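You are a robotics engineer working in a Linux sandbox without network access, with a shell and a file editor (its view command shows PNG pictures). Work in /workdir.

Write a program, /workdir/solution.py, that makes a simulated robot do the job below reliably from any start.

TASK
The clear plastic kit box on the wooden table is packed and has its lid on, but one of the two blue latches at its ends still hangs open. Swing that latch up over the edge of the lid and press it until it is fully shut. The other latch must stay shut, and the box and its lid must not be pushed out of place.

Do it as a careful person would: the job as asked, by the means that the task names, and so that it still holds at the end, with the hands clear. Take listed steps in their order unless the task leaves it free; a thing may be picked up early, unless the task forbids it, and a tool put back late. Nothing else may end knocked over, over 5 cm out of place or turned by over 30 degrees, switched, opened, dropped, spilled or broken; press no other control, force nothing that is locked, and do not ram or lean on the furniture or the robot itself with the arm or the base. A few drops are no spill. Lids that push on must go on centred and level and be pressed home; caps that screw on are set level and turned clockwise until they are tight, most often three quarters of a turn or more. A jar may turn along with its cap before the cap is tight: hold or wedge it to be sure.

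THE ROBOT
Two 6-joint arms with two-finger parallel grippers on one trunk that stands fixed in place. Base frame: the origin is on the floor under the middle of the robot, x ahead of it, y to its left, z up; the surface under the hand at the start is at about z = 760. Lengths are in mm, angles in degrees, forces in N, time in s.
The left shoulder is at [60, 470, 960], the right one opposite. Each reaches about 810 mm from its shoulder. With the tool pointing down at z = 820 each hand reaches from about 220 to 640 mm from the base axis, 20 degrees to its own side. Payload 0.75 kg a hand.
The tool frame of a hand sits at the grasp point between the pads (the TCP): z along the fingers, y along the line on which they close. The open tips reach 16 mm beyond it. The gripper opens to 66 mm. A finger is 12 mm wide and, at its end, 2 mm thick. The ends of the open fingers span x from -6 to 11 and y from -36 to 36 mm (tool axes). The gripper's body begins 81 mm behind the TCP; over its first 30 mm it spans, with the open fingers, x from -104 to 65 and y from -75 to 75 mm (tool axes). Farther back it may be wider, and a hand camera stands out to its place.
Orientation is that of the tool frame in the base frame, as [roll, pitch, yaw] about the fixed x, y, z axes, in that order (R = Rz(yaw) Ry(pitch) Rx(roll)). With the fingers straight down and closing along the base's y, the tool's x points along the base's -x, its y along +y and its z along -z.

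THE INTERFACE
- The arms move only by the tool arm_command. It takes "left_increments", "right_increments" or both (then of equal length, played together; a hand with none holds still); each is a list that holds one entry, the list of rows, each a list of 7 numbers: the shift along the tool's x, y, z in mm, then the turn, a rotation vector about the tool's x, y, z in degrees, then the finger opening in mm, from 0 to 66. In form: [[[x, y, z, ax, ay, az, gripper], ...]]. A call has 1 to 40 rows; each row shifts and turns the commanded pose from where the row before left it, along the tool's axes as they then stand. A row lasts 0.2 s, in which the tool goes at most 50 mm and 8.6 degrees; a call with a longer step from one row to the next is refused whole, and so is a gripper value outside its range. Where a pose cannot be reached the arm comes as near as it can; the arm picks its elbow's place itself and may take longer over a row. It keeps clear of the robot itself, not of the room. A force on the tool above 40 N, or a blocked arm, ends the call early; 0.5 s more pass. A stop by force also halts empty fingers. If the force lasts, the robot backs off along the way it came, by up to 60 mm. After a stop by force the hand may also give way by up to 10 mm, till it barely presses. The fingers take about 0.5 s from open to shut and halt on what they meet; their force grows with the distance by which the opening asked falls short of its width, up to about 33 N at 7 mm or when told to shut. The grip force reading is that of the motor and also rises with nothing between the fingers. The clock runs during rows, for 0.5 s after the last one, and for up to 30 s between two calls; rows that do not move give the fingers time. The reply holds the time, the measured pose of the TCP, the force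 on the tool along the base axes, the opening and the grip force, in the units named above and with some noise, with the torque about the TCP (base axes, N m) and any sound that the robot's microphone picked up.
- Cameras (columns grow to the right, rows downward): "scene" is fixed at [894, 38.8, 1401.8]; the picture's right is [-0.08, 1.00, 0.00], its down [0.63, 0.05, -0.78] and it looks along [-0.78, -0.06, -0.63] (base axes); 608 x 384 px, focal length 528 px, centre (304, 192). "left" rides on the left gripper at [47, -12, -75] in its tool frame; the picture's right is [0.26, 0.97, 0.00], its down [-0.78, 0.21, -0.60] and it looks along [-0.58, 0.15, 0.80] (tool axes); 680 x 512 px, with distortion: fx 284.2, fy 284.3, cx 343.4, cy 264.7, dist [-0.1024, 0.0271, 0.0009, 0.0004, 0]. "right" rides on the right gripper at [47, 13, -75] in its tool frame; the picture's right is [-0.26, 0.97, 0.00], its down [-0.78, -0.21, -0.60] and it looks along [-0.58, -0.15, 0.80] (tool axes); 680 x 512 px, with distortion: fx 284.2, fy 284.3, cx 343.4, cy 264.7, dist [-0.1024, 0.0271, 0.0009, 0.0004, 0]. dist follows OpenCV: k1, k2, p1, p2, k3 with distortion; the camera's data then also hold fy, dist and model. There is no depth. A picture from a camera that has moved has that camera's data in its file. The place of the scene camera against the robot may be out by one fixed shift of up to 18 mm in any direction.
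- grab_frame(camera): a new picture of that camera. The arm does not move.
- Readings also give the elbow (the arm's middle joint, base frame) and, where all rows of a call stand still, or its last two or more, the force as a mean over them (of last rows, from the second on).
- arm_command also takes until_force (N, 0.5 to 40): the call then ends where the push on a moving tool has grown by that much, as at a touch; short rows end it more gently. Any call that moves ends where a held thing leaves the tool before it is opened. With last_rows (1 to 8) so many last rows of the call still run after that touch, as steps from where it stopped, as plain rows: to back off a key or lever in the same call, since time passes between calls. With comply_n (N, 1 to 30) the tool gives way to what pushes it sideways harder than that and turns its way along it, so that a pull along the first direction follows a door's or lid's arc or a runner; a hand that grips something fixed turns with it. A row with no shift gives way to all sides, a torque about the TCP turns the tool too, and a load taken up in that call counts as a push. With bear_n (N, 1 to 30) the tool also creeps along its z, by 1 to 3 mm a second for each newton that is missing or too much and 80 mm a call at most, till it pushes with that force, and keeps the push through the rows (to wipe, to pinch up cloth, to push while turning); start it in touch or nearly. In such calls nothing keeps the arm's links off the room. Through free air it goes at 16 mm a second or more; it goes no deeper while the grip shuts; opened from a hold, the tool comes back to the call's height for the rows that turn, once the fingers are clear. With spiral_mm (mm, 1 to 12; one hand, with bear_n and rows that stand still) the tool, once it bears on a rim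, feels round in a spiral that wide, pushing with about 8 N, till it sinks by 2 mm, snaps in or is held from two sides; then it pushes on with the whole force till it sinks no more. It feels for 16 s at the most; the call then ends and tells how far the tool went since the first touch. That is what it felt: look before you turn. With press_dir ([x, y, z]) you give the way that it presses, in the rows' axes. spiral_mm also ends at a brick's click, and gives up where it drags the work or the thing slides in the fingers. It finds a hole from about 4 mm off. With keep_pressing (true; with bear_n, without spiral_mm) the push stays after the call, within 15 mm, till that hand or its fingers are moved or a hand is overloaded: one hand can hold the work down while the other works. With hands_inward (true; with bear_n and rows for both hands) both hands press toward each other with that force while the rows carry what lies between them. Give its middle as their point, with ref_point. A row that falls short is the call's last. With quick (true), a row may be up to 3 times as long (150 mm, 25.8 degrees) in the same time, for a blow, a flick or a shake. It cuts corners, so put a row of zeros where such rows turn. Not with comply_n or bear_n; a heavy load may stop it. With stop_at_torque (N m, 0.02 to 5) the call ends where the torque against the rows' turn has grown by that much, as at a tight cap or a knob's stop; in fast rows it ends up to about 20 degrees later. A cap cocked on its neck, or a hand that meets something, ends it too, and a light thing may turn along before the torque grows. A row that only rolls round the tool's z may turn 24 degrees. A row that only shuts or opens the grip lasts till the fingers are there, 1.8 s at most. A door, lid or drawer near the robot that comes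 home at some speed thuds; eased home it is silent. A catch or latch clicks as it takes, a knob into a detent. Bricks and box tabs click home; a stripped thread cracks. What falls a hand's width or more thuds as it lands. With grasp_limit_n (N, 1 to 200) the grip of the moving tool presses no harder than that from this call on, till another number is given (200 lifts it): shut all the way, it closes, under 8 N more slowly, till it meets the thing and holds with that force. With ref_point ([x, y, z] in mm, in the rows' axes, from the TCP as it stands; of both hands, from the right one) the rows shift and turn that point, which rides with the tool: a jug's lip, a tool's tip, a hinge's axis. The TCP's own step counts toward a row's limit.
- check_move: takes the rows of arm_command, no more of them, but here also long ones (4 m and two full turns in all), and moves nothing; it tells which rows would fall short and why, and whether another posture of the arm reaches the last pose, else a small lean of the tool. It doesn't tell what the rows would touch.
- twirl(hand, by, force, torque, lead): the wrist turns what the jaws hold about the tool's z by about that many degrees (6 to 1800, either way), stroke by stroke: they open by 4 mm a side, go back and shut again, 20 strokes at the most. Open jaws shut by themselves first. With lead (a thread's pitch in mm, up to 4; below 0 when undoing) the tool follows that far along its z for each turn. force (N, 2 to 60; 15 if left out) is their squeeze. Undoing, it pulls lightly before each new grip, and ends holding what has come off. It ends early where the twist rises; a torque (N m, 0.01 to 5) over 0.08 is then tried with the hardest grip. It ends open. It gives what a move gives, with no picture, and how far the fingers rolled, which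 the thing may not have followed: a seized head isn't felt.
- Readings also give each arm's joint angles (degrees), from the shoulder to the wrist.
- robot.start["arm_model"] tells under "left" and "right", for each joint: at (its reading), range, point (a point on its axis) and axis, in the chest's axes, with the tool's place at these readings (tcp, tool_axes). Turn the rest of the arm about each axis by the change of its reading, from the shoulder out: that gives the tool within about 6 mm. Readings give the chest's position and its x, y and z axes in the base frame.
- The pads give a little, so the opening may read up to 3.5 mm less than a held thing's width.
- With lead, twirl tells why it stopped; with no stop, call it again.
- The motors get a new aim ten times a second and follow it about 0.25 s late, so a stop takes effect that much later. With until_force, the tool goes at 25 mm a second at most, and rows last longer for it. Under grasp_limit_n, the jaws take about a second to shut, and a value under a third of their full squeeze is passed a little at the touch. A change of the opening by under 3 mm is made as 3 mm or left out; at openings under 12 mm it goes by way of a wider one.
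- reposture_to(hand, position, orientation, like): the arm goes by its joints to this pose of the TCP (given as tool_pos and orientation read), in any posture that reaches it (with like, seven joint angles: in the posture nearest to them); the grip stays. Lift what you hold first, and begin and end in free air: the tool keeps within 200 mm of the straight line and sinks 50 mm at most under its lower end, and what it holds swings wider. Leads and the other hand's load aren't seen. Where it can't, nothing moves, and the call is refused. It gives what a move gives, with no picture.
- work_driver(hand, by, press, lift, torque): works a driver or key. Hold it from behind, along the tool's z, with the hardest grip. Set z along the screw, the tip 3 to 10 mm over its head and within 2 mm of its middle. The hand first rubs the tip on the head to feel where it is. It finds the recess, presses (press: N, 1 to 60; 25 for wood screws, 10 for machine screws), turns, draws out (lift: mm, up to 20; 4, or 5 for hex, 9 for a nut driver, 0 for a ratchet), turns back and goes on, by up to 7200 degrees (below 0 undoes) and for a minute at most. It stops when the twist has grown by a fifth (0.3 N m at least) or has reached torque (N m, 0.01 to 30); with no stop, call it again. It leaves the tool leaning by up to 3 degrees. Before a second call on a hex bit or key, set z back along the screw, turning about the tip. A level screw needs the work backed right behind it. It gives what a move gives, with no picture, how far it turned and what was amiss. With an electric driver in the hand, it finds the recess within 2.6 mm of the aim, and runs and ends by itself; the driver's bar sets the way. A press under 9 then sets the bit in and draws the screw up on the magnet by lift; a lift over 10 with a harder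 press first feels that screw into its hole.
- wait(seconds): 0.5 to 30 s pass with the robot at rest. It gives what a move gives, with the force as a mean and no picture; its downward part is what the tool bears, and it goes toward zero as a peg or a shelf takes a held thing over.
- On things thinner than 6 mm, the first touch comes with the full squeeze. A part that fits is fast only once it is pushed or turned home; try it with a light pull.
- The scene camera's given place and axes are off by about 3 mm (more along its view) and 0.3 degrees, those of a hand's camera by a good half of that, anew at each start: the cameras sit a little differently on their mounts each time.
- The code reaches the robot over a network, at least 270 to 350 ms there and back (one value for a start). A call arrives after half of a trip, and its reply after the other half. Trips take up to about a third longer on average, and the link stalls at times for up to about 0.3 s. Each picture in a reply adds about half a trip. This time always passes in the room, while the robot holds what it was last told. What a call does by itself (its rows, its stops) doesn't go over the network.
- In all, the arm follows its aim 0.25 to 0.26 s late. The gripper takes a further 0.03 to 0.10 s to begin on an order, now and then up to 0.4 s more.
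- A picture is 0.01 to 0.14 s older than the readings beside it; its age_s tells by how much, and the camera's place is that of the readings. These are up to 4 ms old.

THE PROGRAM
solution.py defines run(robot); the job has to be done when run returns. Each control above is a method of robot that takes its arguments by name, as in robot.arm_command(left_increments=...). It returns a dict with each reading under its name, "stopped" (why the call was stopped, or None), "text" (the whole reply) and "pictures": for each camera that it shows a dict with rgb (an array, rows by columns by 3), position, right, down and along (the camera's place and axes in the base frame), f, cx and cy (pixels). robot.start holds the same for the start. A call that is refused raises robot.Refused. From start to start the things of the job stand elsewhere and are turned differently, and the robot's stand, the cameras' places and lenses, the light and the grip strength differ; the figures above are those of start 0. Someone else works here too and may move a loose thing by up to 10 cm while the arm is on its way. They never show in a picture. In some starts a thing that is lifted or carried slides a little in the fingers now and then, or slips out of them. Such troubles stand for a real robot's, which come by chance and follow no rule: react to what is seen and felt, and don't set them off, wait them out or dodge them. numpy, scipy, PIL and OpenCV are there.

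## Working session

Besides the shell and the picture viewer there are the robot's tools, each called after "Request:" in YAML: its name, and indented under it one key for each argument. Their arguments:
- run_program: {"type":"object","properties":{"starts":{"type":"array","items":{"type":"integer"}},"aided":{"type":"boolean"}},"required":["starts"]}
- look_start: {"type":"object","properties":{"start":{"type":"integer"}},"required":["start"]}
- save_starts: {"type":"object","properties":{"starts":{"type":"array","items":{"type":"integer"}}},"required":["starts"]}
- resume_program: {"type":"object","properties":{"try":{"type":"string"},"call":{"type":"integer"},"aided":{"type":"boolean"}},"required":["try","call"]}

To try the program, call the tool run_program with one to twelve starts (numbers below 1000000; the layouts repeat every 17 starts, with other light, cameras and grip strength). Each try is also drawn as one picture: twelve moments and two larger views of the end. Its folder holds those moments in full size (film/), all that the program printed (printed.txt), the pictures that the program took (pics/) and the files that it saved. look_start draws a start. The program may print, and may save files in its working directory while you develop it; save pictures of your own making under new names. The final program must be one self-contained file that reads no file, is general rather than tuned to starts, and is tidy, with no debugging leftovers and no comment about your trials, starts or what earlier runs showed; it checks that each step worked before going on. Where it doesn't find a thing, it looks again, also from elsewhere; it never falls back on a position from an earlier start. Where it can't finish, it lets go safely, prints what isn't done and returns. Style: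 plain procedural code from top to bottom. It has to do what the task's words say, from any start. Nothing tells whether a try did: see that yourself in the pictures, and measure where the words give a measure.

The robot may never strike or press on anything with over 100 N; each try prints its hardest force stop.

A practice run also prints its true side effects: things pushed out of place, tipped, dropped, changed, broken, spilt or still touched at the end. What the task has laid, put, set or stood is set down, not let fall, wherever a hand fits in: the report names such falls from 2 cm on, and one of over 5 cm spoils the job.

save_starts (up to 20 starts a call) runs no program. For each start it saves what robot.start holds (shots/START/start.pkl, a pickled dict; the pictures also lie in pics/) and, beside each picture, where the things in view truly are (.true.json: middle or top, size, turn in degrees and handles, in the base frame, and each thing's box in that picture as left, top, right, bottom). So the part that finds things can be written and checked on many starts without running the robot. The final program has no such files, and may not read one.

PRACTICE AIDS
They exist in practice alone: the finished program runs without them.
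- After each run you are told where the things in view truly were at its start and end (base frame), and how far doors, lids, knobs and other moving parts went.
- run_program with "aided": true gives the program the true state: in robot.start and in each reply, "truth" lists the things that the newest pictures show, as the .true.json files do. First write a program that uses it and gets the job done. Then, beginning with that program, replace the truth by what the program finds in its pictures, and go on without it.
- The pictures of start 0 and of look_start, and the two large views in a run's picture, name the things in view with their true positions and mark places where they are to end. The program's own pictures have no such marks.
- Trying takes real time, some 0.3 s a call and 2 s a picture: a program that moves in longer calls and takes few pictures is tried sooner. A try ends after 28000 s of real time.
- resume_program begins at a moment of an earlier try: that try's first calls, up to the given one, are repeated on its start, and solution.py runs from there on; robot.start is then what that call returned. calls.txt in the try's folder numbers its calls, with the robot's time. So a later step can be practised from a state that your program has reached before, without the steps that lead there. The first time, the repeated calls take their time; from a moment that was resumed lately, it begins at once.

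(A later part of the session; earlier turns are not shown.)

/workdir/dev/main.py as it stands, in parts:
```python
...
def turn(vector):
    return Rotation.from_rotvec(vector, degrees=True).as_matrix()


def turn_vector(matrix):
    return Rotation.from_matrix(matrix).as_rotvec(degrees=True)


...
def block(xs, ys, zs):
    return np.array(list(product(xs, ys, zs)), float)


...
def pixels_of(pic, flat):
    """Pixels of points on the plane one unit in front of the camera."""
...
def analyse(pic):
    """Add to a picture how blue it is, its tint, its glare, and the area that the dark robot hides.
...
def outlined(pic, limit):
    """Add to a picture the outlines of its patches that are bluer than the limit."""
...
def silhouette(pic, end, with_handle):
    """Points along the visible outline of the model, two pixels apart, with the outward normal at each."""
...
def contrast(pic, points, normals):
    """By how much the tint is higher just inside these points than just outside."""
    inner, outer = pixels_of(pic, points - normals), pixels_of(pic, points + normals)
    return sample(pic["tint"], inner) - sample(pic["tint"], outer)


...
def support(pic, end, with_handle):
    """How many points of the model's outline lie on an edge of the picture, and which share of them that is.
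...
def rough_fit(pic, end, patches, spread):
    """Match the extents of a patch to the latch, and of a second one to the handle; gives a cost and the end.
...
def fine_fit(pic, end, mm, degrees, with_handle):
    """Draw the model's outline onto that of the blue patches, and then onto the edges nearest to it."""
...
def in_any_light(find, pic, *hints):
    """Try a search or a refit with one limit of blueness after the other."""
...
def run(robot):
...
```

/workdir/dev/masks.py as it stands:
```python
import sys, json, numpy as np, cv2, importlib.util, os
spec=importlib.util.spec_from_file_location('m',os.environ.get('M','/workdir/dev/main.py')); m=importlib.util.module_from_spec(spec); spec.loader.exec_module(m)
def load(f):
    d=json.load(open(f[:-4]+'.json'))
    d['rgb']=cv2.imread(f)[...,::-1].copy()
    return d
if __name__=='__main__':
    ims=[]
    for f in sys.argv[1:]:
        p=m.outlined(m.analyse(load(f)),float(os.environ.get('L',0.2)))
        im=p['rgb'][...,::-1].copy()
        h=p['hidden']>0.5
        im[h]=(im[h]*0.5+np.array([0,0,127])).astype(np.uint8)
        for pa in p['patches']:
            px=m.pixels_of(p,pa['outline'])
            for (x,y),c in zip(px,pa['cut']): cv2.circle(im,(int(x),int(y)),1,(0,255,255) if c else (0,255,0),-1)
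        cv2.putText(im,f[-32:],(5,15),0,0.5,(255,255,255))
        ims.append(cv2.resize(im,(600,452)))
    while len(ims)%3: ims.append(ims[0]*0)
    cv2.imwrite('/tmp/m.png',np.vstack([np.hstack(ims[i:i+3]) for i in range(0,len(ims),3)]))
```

View /workdir/runs/016_start3517/film.png

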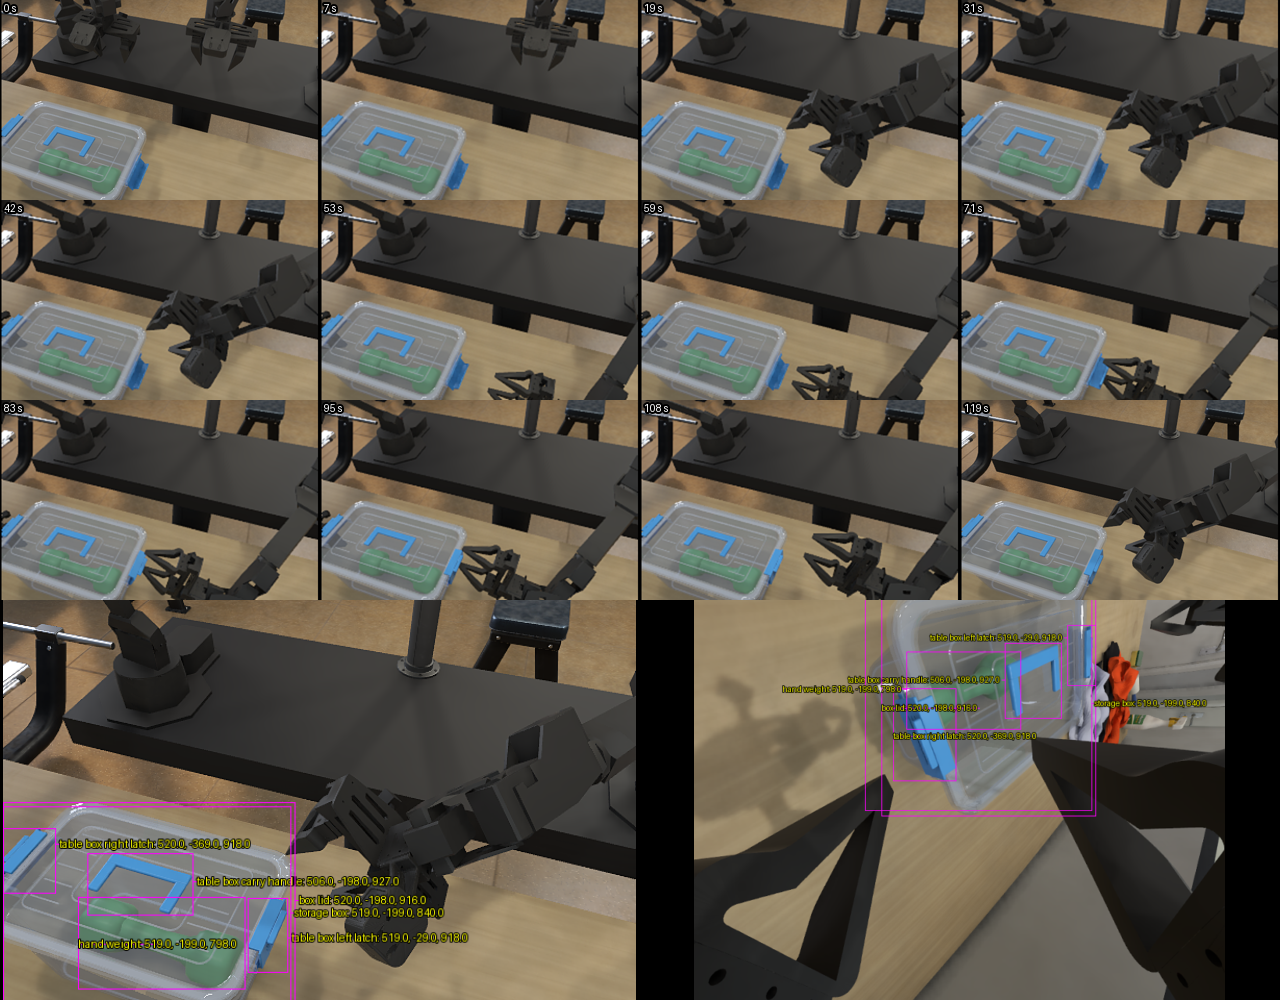

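Request:
run_program:
  starts: [377774,185065,456879,742209,70795,97707,932000,614033,121867,424417,666294,81631]

```text
start 377774: the program ran to its end; ended at 129 s after 69 calls; force stops 0; side effects: none; picture: runs/017_start377774/film.png
truly, at the start (base frame, mm): table box left latch middle [520.0, -27.0, 879.0], turned to 148.0 degrees (shut 0.0, open 150.0); table box carry handle middle [507.0, -200.0, 927.0], turned to -0.0 degrees (shut 0.0, open 92.0); box lid middle [520.0, -200.0, 916.0], turned -90.0 degrees; storage box middle [520.0, -200.0, 840.0], turned -90.0 degrees; hand weight middle [520.0, -200.0, 798.0], turned -90.0 degrees; table box right latch middle [520.0, -370.0, 918.0], turned to -0.0 degrees (shut 0.0, open 150.0)
truly, at the end (base frame, mm): table box left latch middle [519.0, -28.0, 918.0], turned to -0.0 degrees (shut 0.0, open 150.0); table box right latch middle [520.0, -368.0, 918.0], turned to -0.0 degrees (shut 0.0, open 150.0); table box carry handle middle [506.0, -198.0, 927.0], turned to -0.0 degrees (shut 0.0, open 92.0); box lid middle [520.0, -197.0, 916.0], turned -90.0 degrees; storage box middle [520.0, -198.0, 840.0], turned -90.0 degrees; hand weight middle [520.0, -198.0, 798.0], turned -90.0 degrees
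truly, parts that move: table box left latch turns from 0 (shut) to 150 (open) degrees: 148 at the start, -0 to 148.2 on the way, -0 at the end; table box carry handle turns from 0 (shut) to 92 (open) degrees: -0 at the start, -0 to -0 on the way, -0 at the end; table box right latch turns from 0 (shut) to 150 (open) degrees: -0 at the start, -0 to -0 on the way, -0 at the end
Done: both latches are shut and the hands are clear.

start 185065: the program ran to its end; ended at 121 s after 63 calls; force stops 0; side effects: none; picture: runs/017_start185065/film.png
truly, at the start (base frame, mm): table box left latch middle [470.0, -27.0, 879.0], turned to 148.0 degrees (shut 0.0, open 150.0); table box carry handle middle [457.0, -200.0, 927.0], turned to -0.0 degrees (shut 0.0, open 92.0); box lid middle [470.0, -200.0, 916.0], turned -90.0 degrees; storage box middle [470.0, -200.0, 840.0], turned -90.0 degrees; hand weight middle [470.0, -200.0, 798.0], turned -90.0 degrees; table box right latch middle [470.0, -370.0, 918.0], turned to -0.0 degrees (shut 0.0, open 150.0)
truly, at the end (base frame, mm): table box left latch middle [469.0, -29.0, 918.0], turned to -0.0 degrees (shut 0.0, open 150.0); table box right latch middle [471.0, -368.0, 918.0], turned to -0.0 degrees (shut 0.0, open 150.0); table box carry handle middle [457.0, -198.0, 927.0], turned to -0.0 degrees (shut 0.0, open 92.0); box lid middle [470.0, -198.0, 916.0], turned -90.0 degrees; storage box middle [470.0, -199.0, 840.0], turned -90.0 degrees; hand weight middle [470.0, -198.0, 798.0], turned -90.0 degrees
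truly, parts that move: table box left latch turns from 0 (shut) to 150 (open) degrees: 148 at the start, -0 to 148.2 on the way, -0 at the end; table box carry handle turns from 0 (shut) to 92 (open) degrees: -0 at the start, -0 to -0 on the way, -0 at the end; table box right latch turns from 0 (shut) to 150 (open) degrees: -0 at the start, -0 to -0 on the way, -0 at the end
Done: both latches are shut and the hands are clear.

start 456879: the program ran to its end; ended at 117 s after 63 calls; force stops 0; side effects: none; picture: runs/017_start456879/film.png
truly, at the start (base frame, mm): table box left latch middle [470.0, 23.0, 879.0], turned to 148.0 degrees (shut 0.0, open 150.0); table box carry handle middle [457.0, -150.0, 927.0], turned to -0.0 degrees (shut 0.0, open 92.0); box lid middle [470.0, -150.0, 916.0], turned -90.0 degrees; storage box middle [470.0, -150.0, 840.0], turned -90.0 degrees; table box right latch middle [470.0, -320.0, 918.0], turned to -0.0 degrees (shut 0.0, open 150.0); hand weight middle [470.0, -150.0, 798.0], turned -90.0 degrees
truly, at the end (base frame, mm): table box left latch middle [469.0, 22.0, 918.0], turned to -0.0 degrees (shut 0.0, open 150.0); table box right latch middle [472.0, -317.0, 918.0], turned to -0.0 degrees (shut 0.0, open 150.0); table box carry handle middle [458.0, -147.0, 927.0], turned to -0.0 degrees (shut 0.0, open 92.0); box lid middle [471.0, -147.0, 916.0], turned -90.0 degrees; storage box middle [471.0, -147.0, 840.0], turned -90.0 degrees; hand weight middle [471.0, -147.0, 798.0], turned -90.0 degrees
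truly, parts that move: table box left latch turns from 0 (shut) to 150 (open) degrees: 148 at the start, -0 to 148.2 on the way, -0 at the end; table box carry handle turns from 0 (shut) to 92 (open) degrees: -0 at the start, -0 to -0 on the way, -0 at the end; table box right latch turns from 0 (shut) to 150 (open) degrees: -0 at the start, -0 to -0 on the way, -0 at the end
Done: both latches are shut and the hands are clear.

start 742209: the program ran to its end; ended at 117 s after 62 calls; force stops 0; side effects: none; picture: runs/017_start742209/film.png
truly, at the start (base frame, mm): table box left latch middle [470.0, 23.0, 879.0], turned to 148.0 degrees (shut 0.0, open 150.0); table box carry handle middle [457.0, -150.0, 927.0], turned to -0.0 degrees (shut 0.0, open 92.0); box lid middle [470.0, -150.0, 916.0], turned -90.0 degrees; storage box middle [470.0, -150.0, 840.0], turned -90.0 degrees; table box right latch middle [470.0, -320.0, 918.0], turned to -0.0 degrees (shut 0.0, open 150.0); hand weight middle [470.0, -150.0, 798.0], turned -90.0 degrees
truly, at the end (base frame, mm): table box left latch middle [470.0, 21.0, 918.0], turned to -0.0 degrees (shut 0.0, open 150.0); table box right latch middle [470.0, -318.0, 918.0], turned to -0.0 degrees (shut 0.0, open 150.0); table box carry handle middle [457.0, -148.0, 927.0], turned to -0.0 degrees (shut 0.0, open 92.0); box lid middle [470.0, -148.0, 916.0], turned -90.0 degrees; storage box middle [470.0, -148.0, 840.0], turned -90.0 degrees; hand weight middle [470.0, -148.0, 798.0], turned -90.0 degrees
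truly, parts that move: table box left latch turns from 0 (shut) to 150 (open) degrees: 148 at the start, -0 to 148.2 on the way, -0 at the end; table box carry handle turns from 0 (shut) to 92 (open) degrees: -0 at the start, -0 to -0 on the way, -0 at the end; table box right latch turns from 0 (shut) to 150 (open) degrees: -0 at the start, -0 to -0 on the way, -0 at the end
Done: both latches are shut and the hands are clear.

start 70795: the program ran to its end; ended at 125 s after 65 calls; force stops 0; side effects: none; picture: runs/017_start70795/film.png
truly, at the start (base frame, mm): table box left latch middle [470.0, -27.0, 879.0], turned to 148.0 degrees (shut 0.0, open 150.0); table box carry handle middle [457.0, -200.0, 927.0], turned to -0.0 degrees (shut 0.0, open 92.0); box lid middle [470.0, -200.0, 916.0], turned -90.0 degrees; storage box middle [470.0, -200.0, 840.0], turned -90.0 degrees; table box right latch middle [470.0, -370.0, 918.0], turned to -0.0 degrees (shut 0.0, open 150.0); hand weight middle [470.0, -200.0, 798.0], turned -90.0 degrees
truly, at the end (base frame, mm): table box left latch middle [469.0, -28.0, 918.0], turned to -0.0 degrees (shut 0.0, open 150.0); table box right latch middle [470.0, -368.0, 918.0], turned to -0.0 degrees (shut 0.0, open 150.0); table box carry handle middle [457.0, -198.0, 927.0], turned to -0.0 degrees (shut 0.0, open 92.0); box lid middle [470.0, -198.0, 916.0], turned -90.0 degrees; storage box middle [470.0, -198.0, 840.0], turned -90.0 degrees; hand weight middle [470.0, -198.0, 798.0], turned -90.0 degrees
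truly, parts that move: table box left latch turns from 0 (shut) to 150 (open) degrees: 148 at the start, -0 to 148.2 on the way, -0 at the end; table box carry handle turns from 0 (shut) to 92 (open) degrees: -0 at the start, -0 to -0 on the way, -0 at the end; table box right latch turns from 0 (shut) to 150 (open) degrees: -0 at the start, -0 to -0 on the way, -0 at the end
Done: both latches are shut and the hands are clear.

start 97707: the program ran to its end; ended at 119 s after 63 calls; force stops 0; side effects: none; picture: runs/017_start97707/film.png
truly, at the start (base frame, mm): table box left latch middle [470.0, -27.0, 879.0], turned to 148.0 degrees (shut 0.0, open 150.0); table box carry handle middle [457.0, -200.0, 927.0], turned to -0.0 degrees (shut 0.0, open 92.0); box lid middle [470.0, -200.0, 916.0], turned -90.0 degrees; storage box middle [470.0, -200.0, 840.0], turned -90.0 degrees; hand weight middle [470.0, -200.0, 798.0], turned -90.0 degrees; table box right latch middle [470.0, -370.0, 918.0], turned to -0.0 degrees (shut 0.0, open 150.0)
truly, at the end (base frame, mm): table box left latch middle [469.0, -29.0, 918.0], turned to -0.0 degrees (shut 0.0, open 150.0); table box right latch middle [470.0, -368.0, 918.0], turned to -0.0 degrees (shut 0.0, open 150.0); table box carry handle middle [457.0, -198.0, 927.0], turned to -0.0 degrees (shut 0.0, open 92.0); box lid middle [470.0, -198.0, 916.0], turned -90.0 degrees; storage box middle [470.0, -198.0, 840.0], turned -90.0 degrees; hand weight middle [470.0, -198.0, 798.0], turned -90.0 degrees
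truly, parts that move: table box left latch turns from 0 (shut) to 150 (open) degrees: 148 at the start, -0 to 148.2 on the way, -0 at the end; table box carry handle turns from 0 (shut) to 92 (open) degrees: -0 at the start, -0 to -0 on the way, -0 at the end; table box right latch turns from 0 (shut) to 150 (open) degrees: -0 at the start, -0 to -0 on the way, -0 at the end
Done: both latches are shut and the hands are clear.

start 932000: the program ran to its end; ended at 116 s after 60 calls; force stops 0; side effects: none; picture: runs/017_start932000/film.png
truly, at the start (base frame, mm): table box left latch middle [470.0, 23.0, 879.0], turned to 148.0 degrees (shut 0.0, open 150.0); table box carry handle middle [457.0, -150.0, 927.0], turned to -0.0 degrees (shut 0.0, open 92.0); box lid middle [470.0, -150.0, 916.0], turned -90.0 degrees; storage box middle [470.0, -150.0, 840.0], turned -90.0 degrees; hand weight middle [470.0, -150.0, 798.0], turned -90.0 degrees; table box right latch middle [470.0, -320.0, 918.0], turned to -0.0 degrees (shut 0.0, open 150.0)
truly, at the end (base frame, mm): table box left latch middle [470.0, 22.0, 918.0], turned to -0.0 degrees (shut 0.0, open 150.0); table box right latch middle [471.0, -318.0, 918.0], turned to -0.0 degrees (shut 0.0, open 150.0); table box carry handle middle [457.0, -148.0, 927.0], turned to -0.0 degrees (shut 0.0, open 92.0); box lid middle [470.0, -148.0, 916.0], turned -90.0 degrees; storage box middle [470.0, -148.0, 840.0], turned -90.0 degrees; hand weight middle [470.0, -148.0, 798.0], turned -90.0 degrees
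truly, parts that move: table box left latch turns from 0 (shut) to 150 (open) degrees: 148 at the start, -0 to 148.2 on the way, -0 at the end; table box carry handle turns from 0 (shut) to 92 (open) degrees: -0 at the start, -0 to -0 on the way, -0 at the end; table box right latch turns from 0 (shut) to 150 (open) degrees: -0 at the start, -0 to -0 on the way, -0 at the end
Done: both latches are shut and the hands are clear.

start 614033: the program ran to its end; ended at 124 s after 65 calls; force stops 0; side effects: none; picture: runs/017_start614033/film.png
truly, at the start (base frame, mm): table box left latch middle [520.0, 23.0, 879.0], turned to 148.0 degrees (shut 0.0, open 150.0); table box carry handle middle [507.0, -150.0, 927.0], turned to -0.0 degrees (shut 0.0, open 92.0); box lid middle [520.0, -150.0, 916.0], turned -90.0 degrees; storage box middle [520.0, -150.0, 840.0], turned -90.0 degrees; hand weight middle [520.0, -150.0, 798.0], turned -90.0 degrees; table box right latch middle [520.0, -320.0, 918.0], turned to -0.0 degrees (shut 0.0, open 150.0)
truly, at the end (base frame, mm): table box left latch middle [519.0, 22.0, 918.0], turned to -0.0 degrees (shut 0.0, open 150.0); table box right latch middle [521.0, -318.0, 918.0], turned to -0.0 degrees (shut 0.0, open 150.0); table box carry handle middle [507.0, -147.0, 927.0], turned to -0.0 degrees (shut 0.0, open 92.0); box lid middle [520.0, -147.0, 916.0], turned -90.0 degrees; storage box middle [520.0, -148.0, 840.0], turned -90.0 degrees; hand weight middle [520.0, -148.0, 798.0], turned -90.0 degrees
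truly, parts that move: table box left latch turns from 0 (shut) to 150 (open) degrees: 148 at the start, -0 to 148.2 on the way, -0 at the end; table box carry handle turns from 0 (shut) to 92 (open) degrees: -0 at the start, -0 to -0 on the way, -0 at the end; table box right latch turns from 0 (shut) to 150 (open) degrees: -0 at the start, -0 to -0 on the way, -0 at the end
Done: both latches are shut and the hands are clear.

start 121867: the program ran to its end; ended at 122 s after 62 calls; force stops 0; side effects: none; picture: runs/017_start121867/film.png
truly, at the start (base frame, mm): table box left latch middle [470.0, -27.0, 879.0], turned to 148.0 degrees (shut 0.0, open 150.0); table box carry handle middle [457.0, -200.0, 927.0], turned to -0.0 degrees (shut 0.0, open 92.0); box lid middle [470.0, -200.0, 916.0], turned -90.0 degrees; storage box middle [470.0, -200.0, 840.0], turned -90.0 degrees; hand weight middle [470.0, -200.0, 798.0], turned -90.0 degrees; table box right latch middle [470.0, -370.0, 918.0], turned to -0.0 degrees (shut 0.0, open 150.0)
truly, at the end (base frame, mm): table box left latch middle [469.0, -29.0, 918.0], turned to -0.0 degrees (shut 0.0, open 150.0); table box right latch middle [470.0, -368.0, 918.0], turned to -0.0 degrees (shut 0.0, open 150.0); table box carry handle middle [457.0, -198.0, 927.0], turned to -0.0 degrees (shut 0.0, open 92.0); box lid middle [470.0, -198.0, 916.0], turned -90.0 degrees; storage box middle [470.0, -199.0, 840.0], turned -90.0 degrees; hand weight middle [470.0, -198.0, 798.0], turned -90.0 degrees
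truly, parts that move: table box left latch turns from 0 (shut) to 150 (open) degrees: 148 at the start, -0 to 148.2 on the way, -0 at the end; table box carry handle turns from 0 (shut) to 92 (open) degrees: -0 at the start, -0 to -0 on the way, -0 at the end; table box right latch turns from 0 (shut) to 150 (open) degrees: -0 at the start, -0 to -0 on the way, -0 at the end
Done: both latches are shut and the hands are clear.

start 424417: the program ran to its end; ended at 207 s after 106 calls; force stops 0; side effects: none; picture: runs/017_start424417/film.png
truly, at the start (base frame, mm): table box left latch middle [470.0, -27.0, 879.0], turned to 148.0 degrees (shut 0.0, open 150.0); table box carry handle middle [457.0, -200.0, 927.0], turned to -0.0 degrees (shut 0.0, open 92.0); box lid middle [470.0, -200.0, 916.0], turned -90.0 degrees; storage box middle [470.0, -200.0, 840.0], turned -90.0 degrees; hand weight middle [470.0, -200.0, 798.0], turned -90.0 degrees; table box right latch middle [470.0, -370.0, 918.0], turned to -0.0 degrees (shut 0.0, open 150.0)
truly, at the end (base frame, mm): table box left latch middle [469.0, -28.0, 918.0], turned to -0.0 degrees (shut 0.0, open 150.0); table box right latch middle [471.0, -367.0, 918.0], turned to -0.0 degrees (shut 0.0, open 150.0); table box carry handle middle [457.0, -197.0, 927.0], turned to -0.0 degrees (shut 0.0, open 92.0); box lid middle [470.0, -197.0, 916.0], turned -90.0 degrees; storage box middle [470.0, -197.0, 840.0], turned -90.0 degrees; hand weight middle [470.0, -197.0, 798.0], turned -90.0 degrees
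truly, parts that move: table box left latch turns from 0 (shut) to 150 (open) degrees: 148 at the start, -0 to 148.2 on the way, -0 at the end; table box carry handle turns from 0 (shut) to 92 (open) degrees: -0 at the start, -0 to -0 on the way, -0 at the end; table box right latch turns from 0 (shut) to 150 (open) degrees: -0 at the start, -0 to -0 on the way, -0 at the end
Trouble: the latch is not where the left hand expects it
Done: both latches are shut and the hands are clear.

start 666294: the program ran to its end; ended at 122 s after 66 calls; force stops 0; side effects: none; picture: runs/017_start666294/film.png
truly, at the start (base frame, mm): table box left latch middle [470.0, 23.0, 879.0], turned to 148.0 degrees (shut 0.0, open 150.0); table box carry handle middle [457.0, -150.0, 927.0], turned to -0.0 degrees (shut 0.0, open 92.0); box lid middle [470.0, -150.0, 916.0], turned -90.0 degrees; storage box middle [470.0, -150.0, 840.0], turned -90.0 degrees; hand weight middle [470.0, -150.0, 798.0], turned -90.0 degrees; table box right latch middle [470.0, -320.0, 918.0], turned to -0.0 degrees (shut 0.0, open 150.0)
truly, at the end (base frame, mm): table box left latch middle [469.0, 22.0, 918.0], turned to -0.0 degrees (shut 0.0, open 150.0); table box right latch middle [470.0, -318.0, 918.0], turned to -0.0 degrees (shut 0.0, open 150.0); table box carry handle middle [457.0, -147.0, 927.0], turned to -0.0 degrees (shut 0.0, open 92.0); box lid middle [470.0, -147.0, 916.0], turned -90.0 degrees; storage box middle [470.0, -148.0, 840.0], turned -90.0 degrees; hand weight middle [470.0, -148.0, 798.0], turned -90.0 degrees
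truly, parts that move: table box left latch turns from 0 (shut) to 150 (open) degrees: 148 at the start, -0 to 148.2 on the way, -0 at the end; table box carry handle turns from 0 (shut) to 92 (open) degrees: -0 at the start, -0 to -0 on the way, -0 at the end; table box right latch turns from 0 (shut) to 150 (open) degrees: -0 at the start, -0 to -0 on the way, -0 at the end
Done: both latches are shut and the hands are clear.

start 81631: the program ran to its end; ended at 124 s after 65 calls; force stops 0; side effects: none; picture: runs/017_start81631/film.png
truly, at the start (base frame, mm): table box left latch middle [520.0, 23.0, 879.0], turned to 148.0 degrees (shut 0.0, open 150.0); table box carry handle middle [507.0, -150.0, 927.0], turned to -0.0 degrees (shut 0.0, open 92.0); box lid middle [520.0, -150.0, 916.0], turned -90.0 degrees; storage box middle [520.0, -150.0, 840.0], turned -90.0 degrees; table box right latch middle [520.0, -320.0, 918.0], turned to -0.0 degrees (shut 0.0, open 150.0); hand weight middle [520.0, -150.0, 798.0], turned -90.0 degrees
truly, at the end (base frame, mm): table box left latch middle [519.0, 22.0, 918.0], turned to -0.0 degrees (shut 0.0, open 150.0); table box right latch middle [520.0, -318.0, 918.0], turned to -0.0 degrees (shut 0.0, open 150.0); table box carry handle middle [506.0, -148.0, 927.0], turned to -0.0 degrees (shut 0.0, open 92.0); box lid middle [520.0, -148.0, 916.0], turned -90.0 degrees; storage box middle [520.0, -148.0, 840.0], turned -90.0 degrees; hand weight middle [520.0, -148.0, 798.0], turned -90.0 degrees
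truly, parts that move: table box left latch turns from 0 (shut) to 150 (open) degrees: 148 at the start, -0 to 148.2 on the way, -0 at the end; table box carry handle turns from 0 (shut) to 92 (open) degrees: -0 at the start, -0 to -0 on the way, -0 at the end; table box right latch turns from 0 (shut) to 150 (open) degrees: -0 at the start, -0 to -0 on the way, -0 at the end
Done: both latches are shut and the hands are clear.
```

```bash
cd /workdir; R=runs/017_start424417/pics; ls $R/*left.png | tr '\n' ' '; python dev/masks.py $(ls $R/*left.png | sed -n 2,13p)
```

```text
runs/017_start424417/pics/000_left.png runs/017_start424417/pics/006_left.png runs/017_start424417/pics/032_left.png runs/017_start424417/pics/038_left.png runs/017_start424417/pics/040_left.png runs/017_start424417/pics/049_left.png runs/017_start424417/pics/064_left.png runs/017_start424417/pics/090_left.png runs/017_start424417/pics/095_left.png runs/017_start424417/pics/098_left.png runs/017_start424417/pics/103_left.png runs/017_start424417/pics/105_left.png runs/017_start424417/pics/133_left.png 
```

View /tmp/m.png

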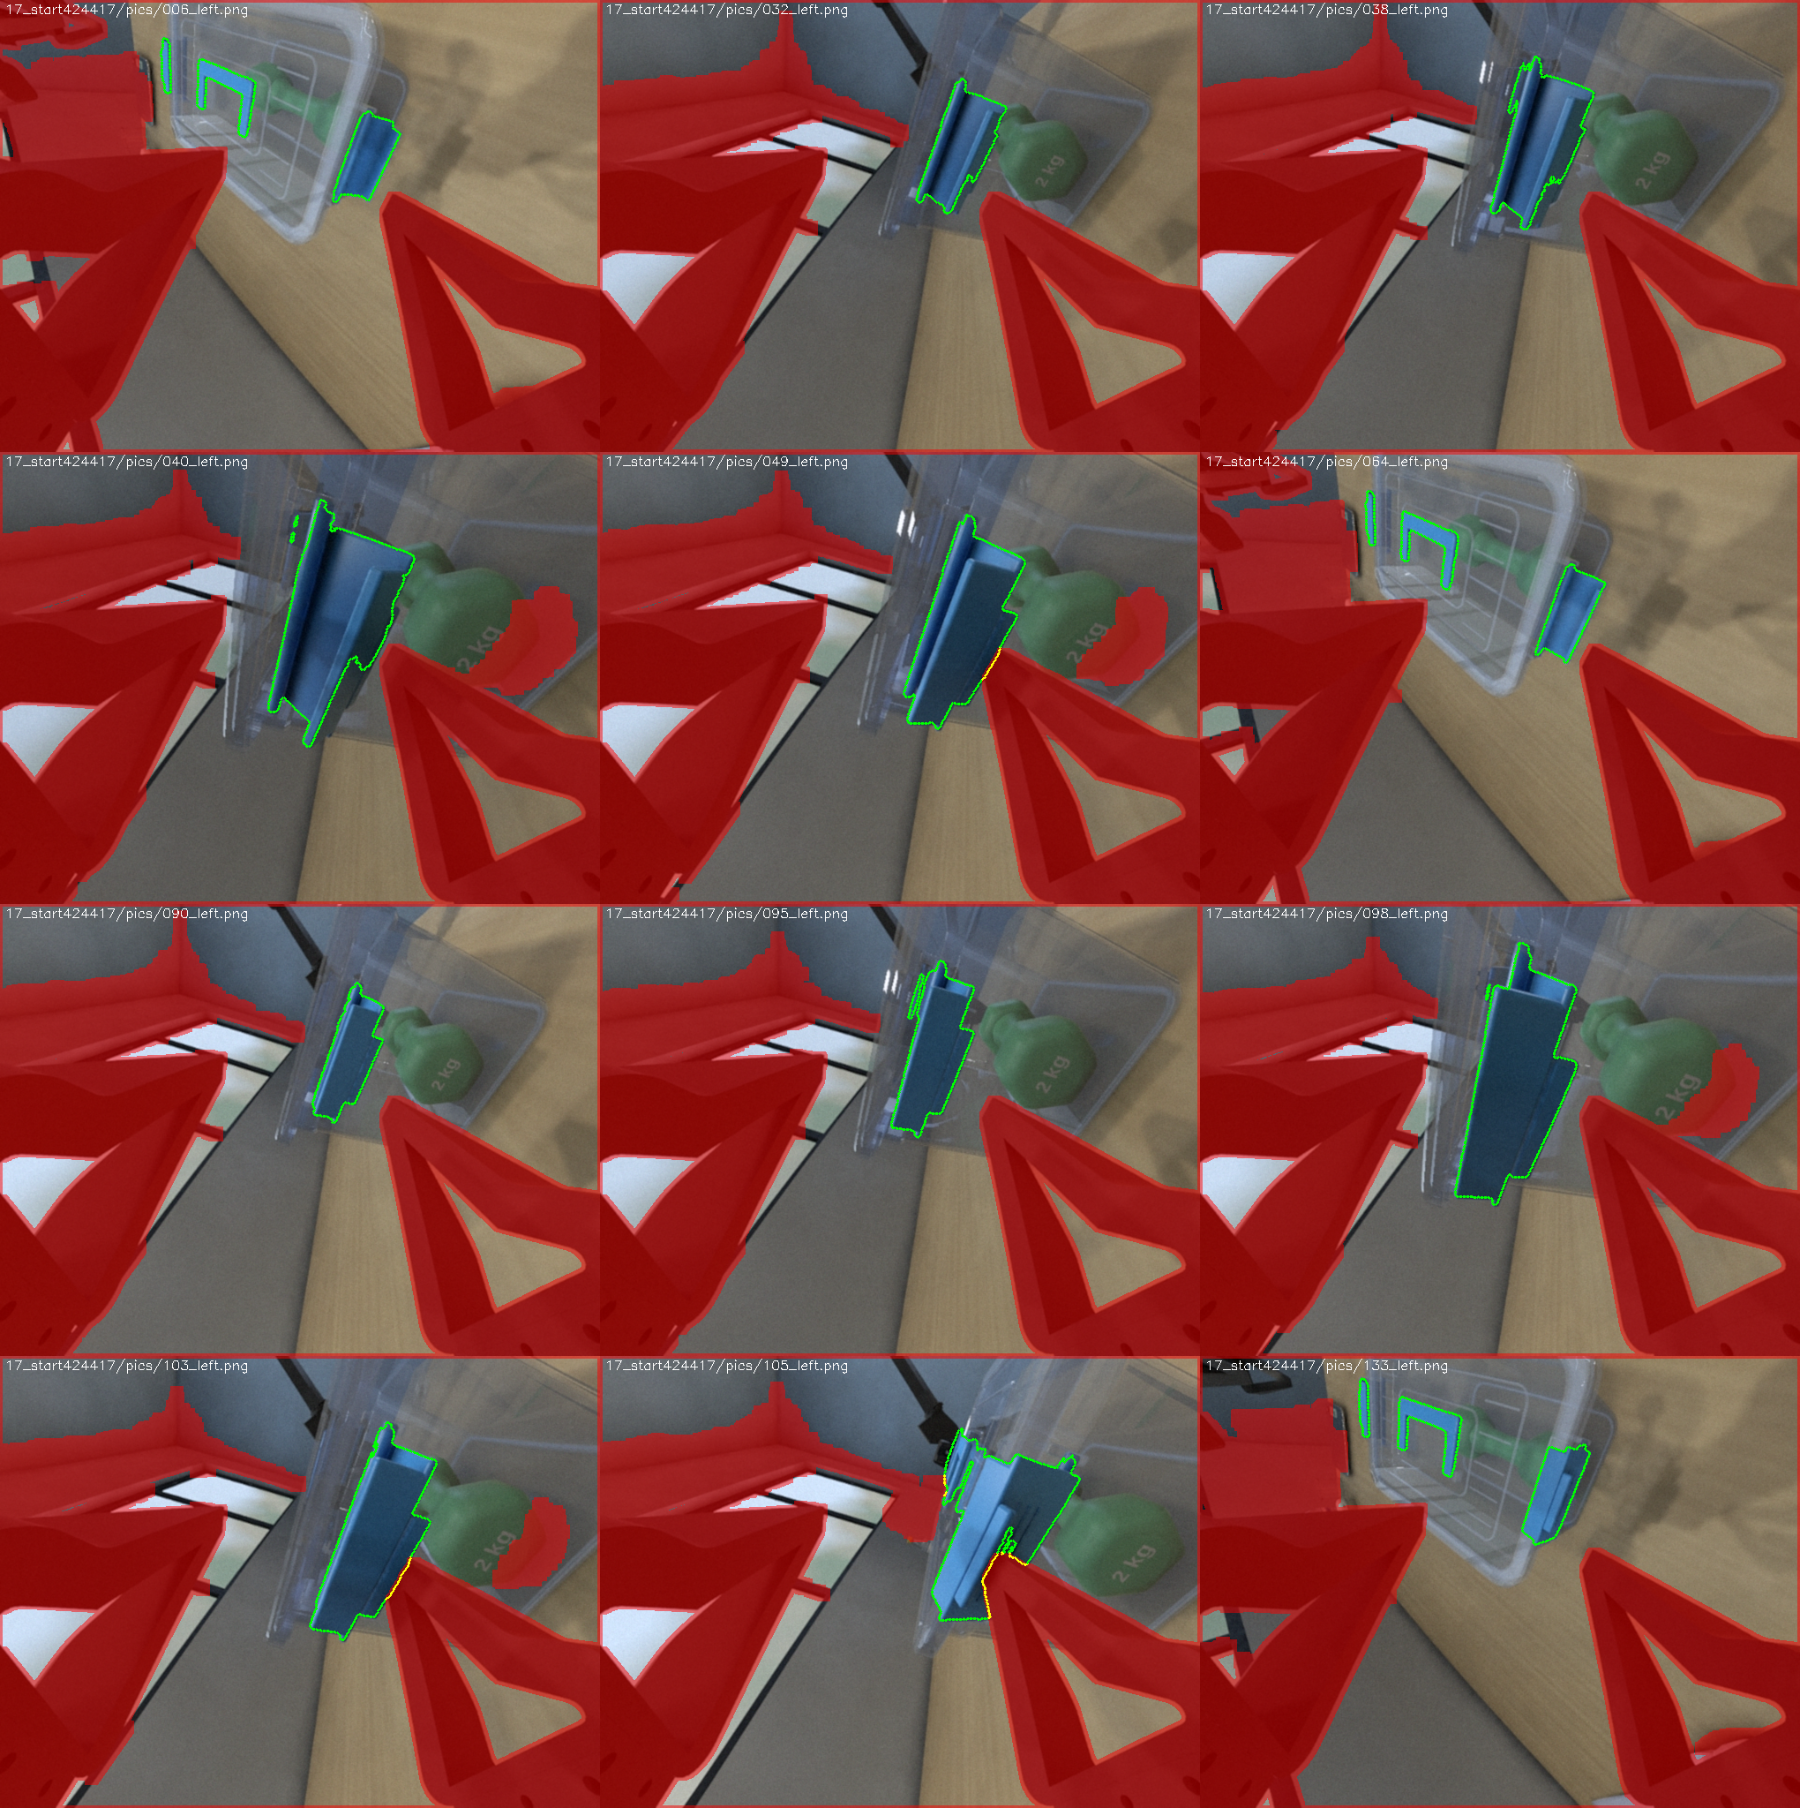

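```bash
cd /workdir; cat > dev/chain.py <<'E'
import sys,glob; sys.path.insert(0,'dev')
from masks import *
np.set_printoptions(linewidth=200,suppress=True,precision=1)
def draw(p,e,f):
    im=cv2.resize(p['rgb'][...,::-1],None,fx=2,fy=2,interpolation=cv2.INTER_CUBIC); im=np.clip(im*1.5,0,255).astype(np.uint8)
    pts,nr=m.silhouette(p,e,False); sc=np.tanh(m.contrast(p,pts,nr)/.3); px=m.pixels_of(p,pts)
    for (x,y),s in zip(px*2+.5,sc): cv2.circle(im,(int(x),int(y)),1,(0,255,0) if s>.5 else (0,0,255),-1)
    c=(px.mean(0)*2).astype(int); x0=np.clip(c[0]-225,0,1360-450); y0=np.clip(c[1]-320,0,1024-640)
    im=im[y0:y0+640,x0:x0+450].copy(); cv2.putText(im,'%s %.0f %.2f'%(f[-12:],e['angle'],m.support(p,e,False)[1]),(5,15),0,.5,(255,255,255)); return im
def chain(run,ims=None):
    fs=sorted(glob.glob(run+'/pics/*_left.png'))[1:6]
    e=m.in_any_light(m.search,m.analyse(load(fs[0])),4,np.array([0,1,0])); out=[]
    for f,mm,rng in zip(fs[1:],(15,5,3,3),(45,15,15,(75,150))):
        p=m.analyse(load(f)); a=(e['angle']-rng,e['angle']+rng) if np.isscalar(rng) else rng
        st=np.unique(np.clip(np.arange(a[0],a[1]+1,15),0,m.HANGING))
        g=m.in_any_light(m.refit,p,e,mm,st); tag=''
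        if g is None: g=m.in_any_light(m.refit,p,e,10,st); tag='FAIL'
        if g is None: out.append('LOST');break
        out.append('%s %s a%.0f q%.2f %s'%(f[-12:-9],(g['pin']-e['pin']),g['angle'],m.support(p,g,False)[1],tag)); e=g
        if ims is not None: ims.append(draw(p,e,f))
    print(run[5:],' | '.join(out),flush=True)
if __name__=='__main__':
    ims=[]
    for r in sys.argv[1:]: chain(r,ims if len(sys.argv)<4 else None)
    if ims: cv2.imwrite('/tmp/m.png',np.vstack([np.hstack(ims[i:i+4]) for i in range(0,len(ims)-3,4)]))
E
python dev/chain.py runs/017_start424417 runs/017_start81631
```

```text
017_start424417 032 [ 8.9 -0.4  4.3] a145 q0.83  | 038 [ 0.   2.6 -0.7] a147 q0.86  | 040 [-0.   0.5 -1.5] a148 q0.80  | LOST
017_start81631 034 [-24.  -15.6  -8.7] a140 q0.82  | 040 [-2.6  0.6  4.6] a146 q0.87  | 044 [1.  0.3 2.4] a147 q0.85  | 052 [ 3.2  1.6 -0.9] a98 q0.79 
```

View /tmp/m.png

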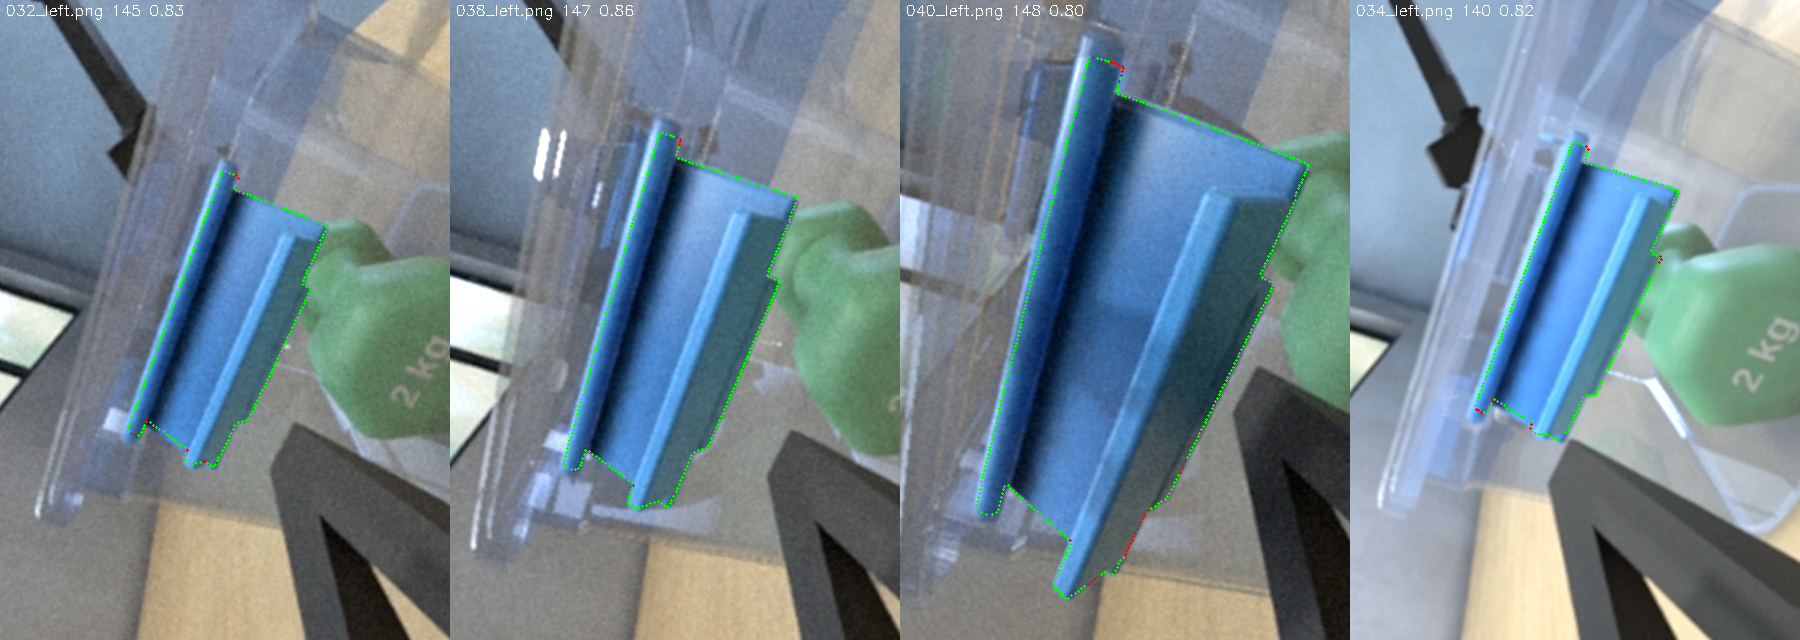

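```bash
cd /workdir; sed -n 28,48p runs/017_start424417/calls.txt | tr '\n' ';'; for i in 040 049 098 103; do cat runs/017_start424417/pics/${i}_left.json | cut -c1-160; echo; done; cat > /tmp/w.py <<'E'
import sys; sys.path.insert(0,'dev')
from chain import *
R='runs/017_start424417/pics/'
e=m.in_any_light(m.search,m.analyse(load(R+'006_left.png')),4,np.array([0,1,0]))
for f,mm in (('032',15),('038',5),('040',3)):
    e=m.in_any_light(m.refit,m.analyse(load(R+f+'_left.png')),e,mm,[133,148])
p=m.outlined(m.analyse(load(R+'049_left.png')),.2);ims=[]
for a in (75,90,105,120,135,148):
    g0=dict(e,angle=a)
    r=m.rough_fit(p,g0,[p['patches'][0]],[3]*3+[.1]*4)[1]
    for n,g in (('plain',g0),('rough',r)):
        g=m.fine_fit(p,g,3,1.5,False)
        print(a,n,g['pin']-e['pin'],m.turn_vector(e['axes'].T@g['axes']),'%.0f %.2f'%(g['angle'],m.support(p,g,False)[1]))
        if a in (105,120): ims.append(draw(p,g,'%d %s'%(a,n)))
cv2.imwrite('/tmp/m.png',np.hstack(ims))
E
python /tmp/w.py
```

```text
28 57.4 s arm_command;29 57.8 s grab_frame;30 61.5 s arm_command;31 61.8 s grab_frame;32 63.9 s arm_command;33 65.4 s arm_command;34 66.6 s arm_command;35 68.0 s arm_command;36 69.2 s arm_command;37 73.5 s arm_command;38 73.8 s grab_frame;39 78.7 s arm_command;40 81.0 s arm_command;41 83.2 s arm_command;42 84.6 s arm_command;43 87.5 s arm_command;44 89.8 s arm_command;45 90.1 s grab_frame;46 95.0 s arm_command;47 95.4 s grab_frame;48 99.9 s arm_command;{"position": [428.5, 59.4, 888.4], "right": [-0.2404, -0.2146, -0.9467], "down": [0.7519, 0.5757, -0.3215], "along": [0.614, -0.789, 0.0229], "f": 284.2, "cx": 

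{"position": [428.0, 79.6, 904.4], "right": [-0.2463, -0.2113, -0.9459], "down": [0.7506, 0.5759, -0.324], "along": [0.6131, -0.7898, 0.0168], "f": 284.2, "cx":

{"position": [432.3, 62.0, 890.0], "right": [-0.2394, -0.1875, -0.9527], "down": [0.7687, 0.5628, -0.3039], "along": [0.5931, -0.8051, 0.0094], "f": 284.2, "cx"

{"position": [432.1, 81.4, 912.8], "right": [-0.2516, -0.1896, -0.9491], "down": [0.7704, 0.5545, -0.315], "along": [0.5859, -0.8104, 0.0065], "f": 284.2, "cx":

75 plain [-0.  -0.1  1.9] [ 0.  -0.6  0.2] 72 0.16
75 rough [ -4.2   3.8 -15.2] [ 0.2 -0.6  0.6] 70 0.52
90 plain [0.2 0.7 1.6] [-0.1  1.3 -0.5] 105 0.27
90 rough [-4.5  4.3 -3.4] [-0.1 -0.5  0.4] 95 0.32
105 plain [0.3 0.4 1.5] [-0.1  0.3 -1.3] 116 0.42
105 rough [0.3 0.4 1.5] [-0.1  0.3 -1.3] 116 0.42
120 plain [0.3 0.4 1.5] [ 0.1  0.3 -1.2] 116 0.42
120 rough [0.3 0.4 1.5] [ 0.1  0.3 -1.3] 116 0.42
135 plain [0.1 1.  1.7] [ 0.1  1.3 -2.6] 117 0.33
135 rough [0.  3.1 3.5] [ 0.2  0.5 -1.6] 121 0.41
148 plain [ 1.  -1.   1.9] [-0.5  1.9 -0.5] 148 0.49
148 rough [0.1 5.9 4.7] [ 0.8 -0.4 -0.5] 148 0.21
```

View /tmp/m.png

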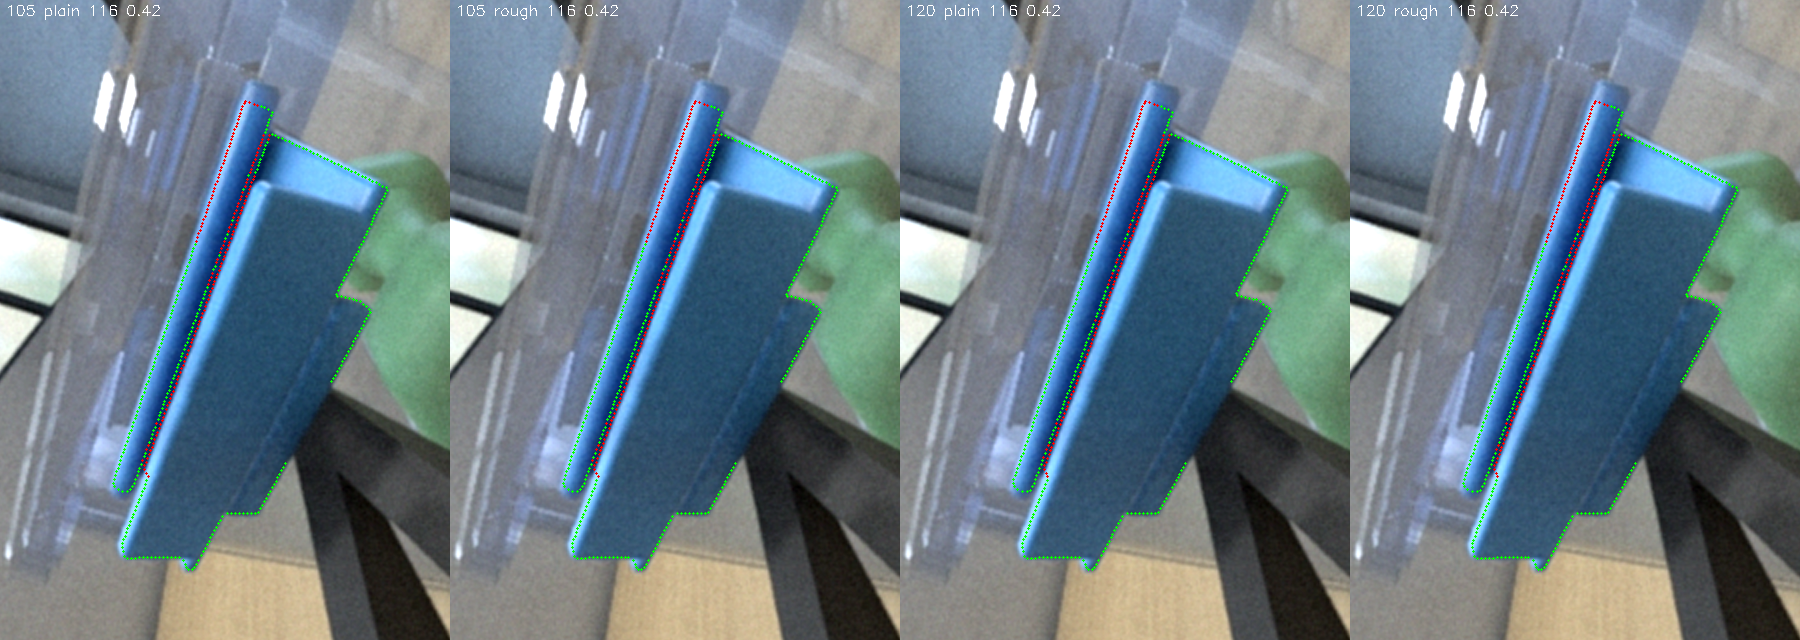

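```bash
cd /workdir; cp dev/main.py dev/main_v5.py; cat > /tmp/v.py <<'E'
import sys,pickle,glob; sys.path.insert(0,'dev')
import main as m, numpy as np
from main import block,turn
np.set_printoptions(linewidth=200,suppress=True,precision=3)
L=[(m.outlined(m.analyse(P),.2),e) for f in sorted(glob.glob('runs/01[12]_*/log.pkl')) for tag,h,e,P,true in pickle.load(open(f,'rb')) if tag=='look']
def model(length,rad,web):
    def latch_parts(angle):
        ring = np.radians(np.arange(0, 360, 30))
        pin = np.array([[x, rad * np.cos(a), rad * np.sin(a)] for x in (-length, length) for a in ring])
        parts = [pin, block((-37.5, 37.5), (5.3, 6.7), (-2.7, 29.2)), block((-33.4, 33.4), (-9.5, 6.6), (26.3, 29.5)),
                 block((-21.3, 21.3), (5.4, 14.2), (25.9, 29.3))]
        if web: parts.append(block((-37.5,37.5),(0,6),web))
        swing = turn([-angle, 0, 0])
        return [part @ swing.T for part in parts]
    return latch_parts
for a in eval(sys.argv[1]):
    m.latch_parts=model(*a); r=[]
    for p,e in L:
        g=m.fine_fit(p,e,3,1.5,False); r.append((m.support(p,g,False)[1],np.linalg.norm(g['pin']-e['pin']),e['angle']))
    r=np.array(r); print(a,'support',np.percentile(r[:,0],[0,5,50]),r[:,0].mean().round(3),'by angle',[r[(r[:,2]>=lo)&(r[:,2]<hi),0].mean().round(3) for lo,hi in ((-20,12),(12,60),(60,125),(125,160))],'shift',np.percentile(r[:,1],[50,95]),flush=True)
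E
export OMP_NUM_THREADS=1; python /tmp/v.py "[(41,2.4,None),(41,2.4,(-2,0)),(41,2.4,(-2.5,0)),(41,2.4,(-2.5,2))]" > /tmp/a.txt & python /tmp/v.py "[(42,2.4,(-2,0)),(43,2.4,(-2,0)),(42.5,2.7,(-2.5,0)),(42.5,3,(-2.5,0))]"; wait; cat /tmp/a.txt
```

```text
(42, 2.4, (-2, 0)) support [0.686 0.735 0.885] 0.864 by angle [np.float64(0.913), np.float64(0.773), np.float64(0.908), np.float64(0.876)] shift [0.159 1.197]
(43, 2.4, (-2, 0)) support [0.674 0.727 0.879] 0.86 by angle [np.float64(0.917), np.float64(0.771), np.float64(0.896), np.float64(0.873)] shift [0.226 1.127]
(42.5, 2.7, (-2.5, 0)) support [0.676 0.739 0.865] 0.854 by angle [np.float64(0.914), np.float64(0.787), np.float64(0.891), np.float64(0.847)] shift [0.442 1.739]
(42.5, 3, (-2.5, 0)) support [0.684 0.75  0.863] 0.849 by angle [np.float64(0.915), np.float64(0.796), np.float64(0.89), np.float64(0.825)] shift [0.775 2.417]
(41, 2.4, None) support [0.696 0.729 0.864] 0.851 by angle [np.float64(0.926), np.float64(0.785), np.float64(0.812), np.float64(0.888)] shift [0.18  0.925]
(41, 2.4, (-2, 0)) support [0.696 0.747 0.889] 0.873 by angle [np.float64(0.925), np.float64(0.785), np.float64(0.906), np.float64(0.888)] shift [0.18  0.835]
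(41, 2.4, (-2.5, 0)) support [0.696 0.746 0.889] 0.873 by angle [np.float64(0.926), np.float64(0.784), np.float64(0.905), np.float64(0.888)] shift [0.186 0.93 ]
(41, 2.4, (-2.5, 2)) support [0.696 0.746 0.889] 0.872 by angle [np.float64(0.926), np.float64(0.784), np.float64(0.906), np.float64(0.886)] shift [0.187 0.965]
```

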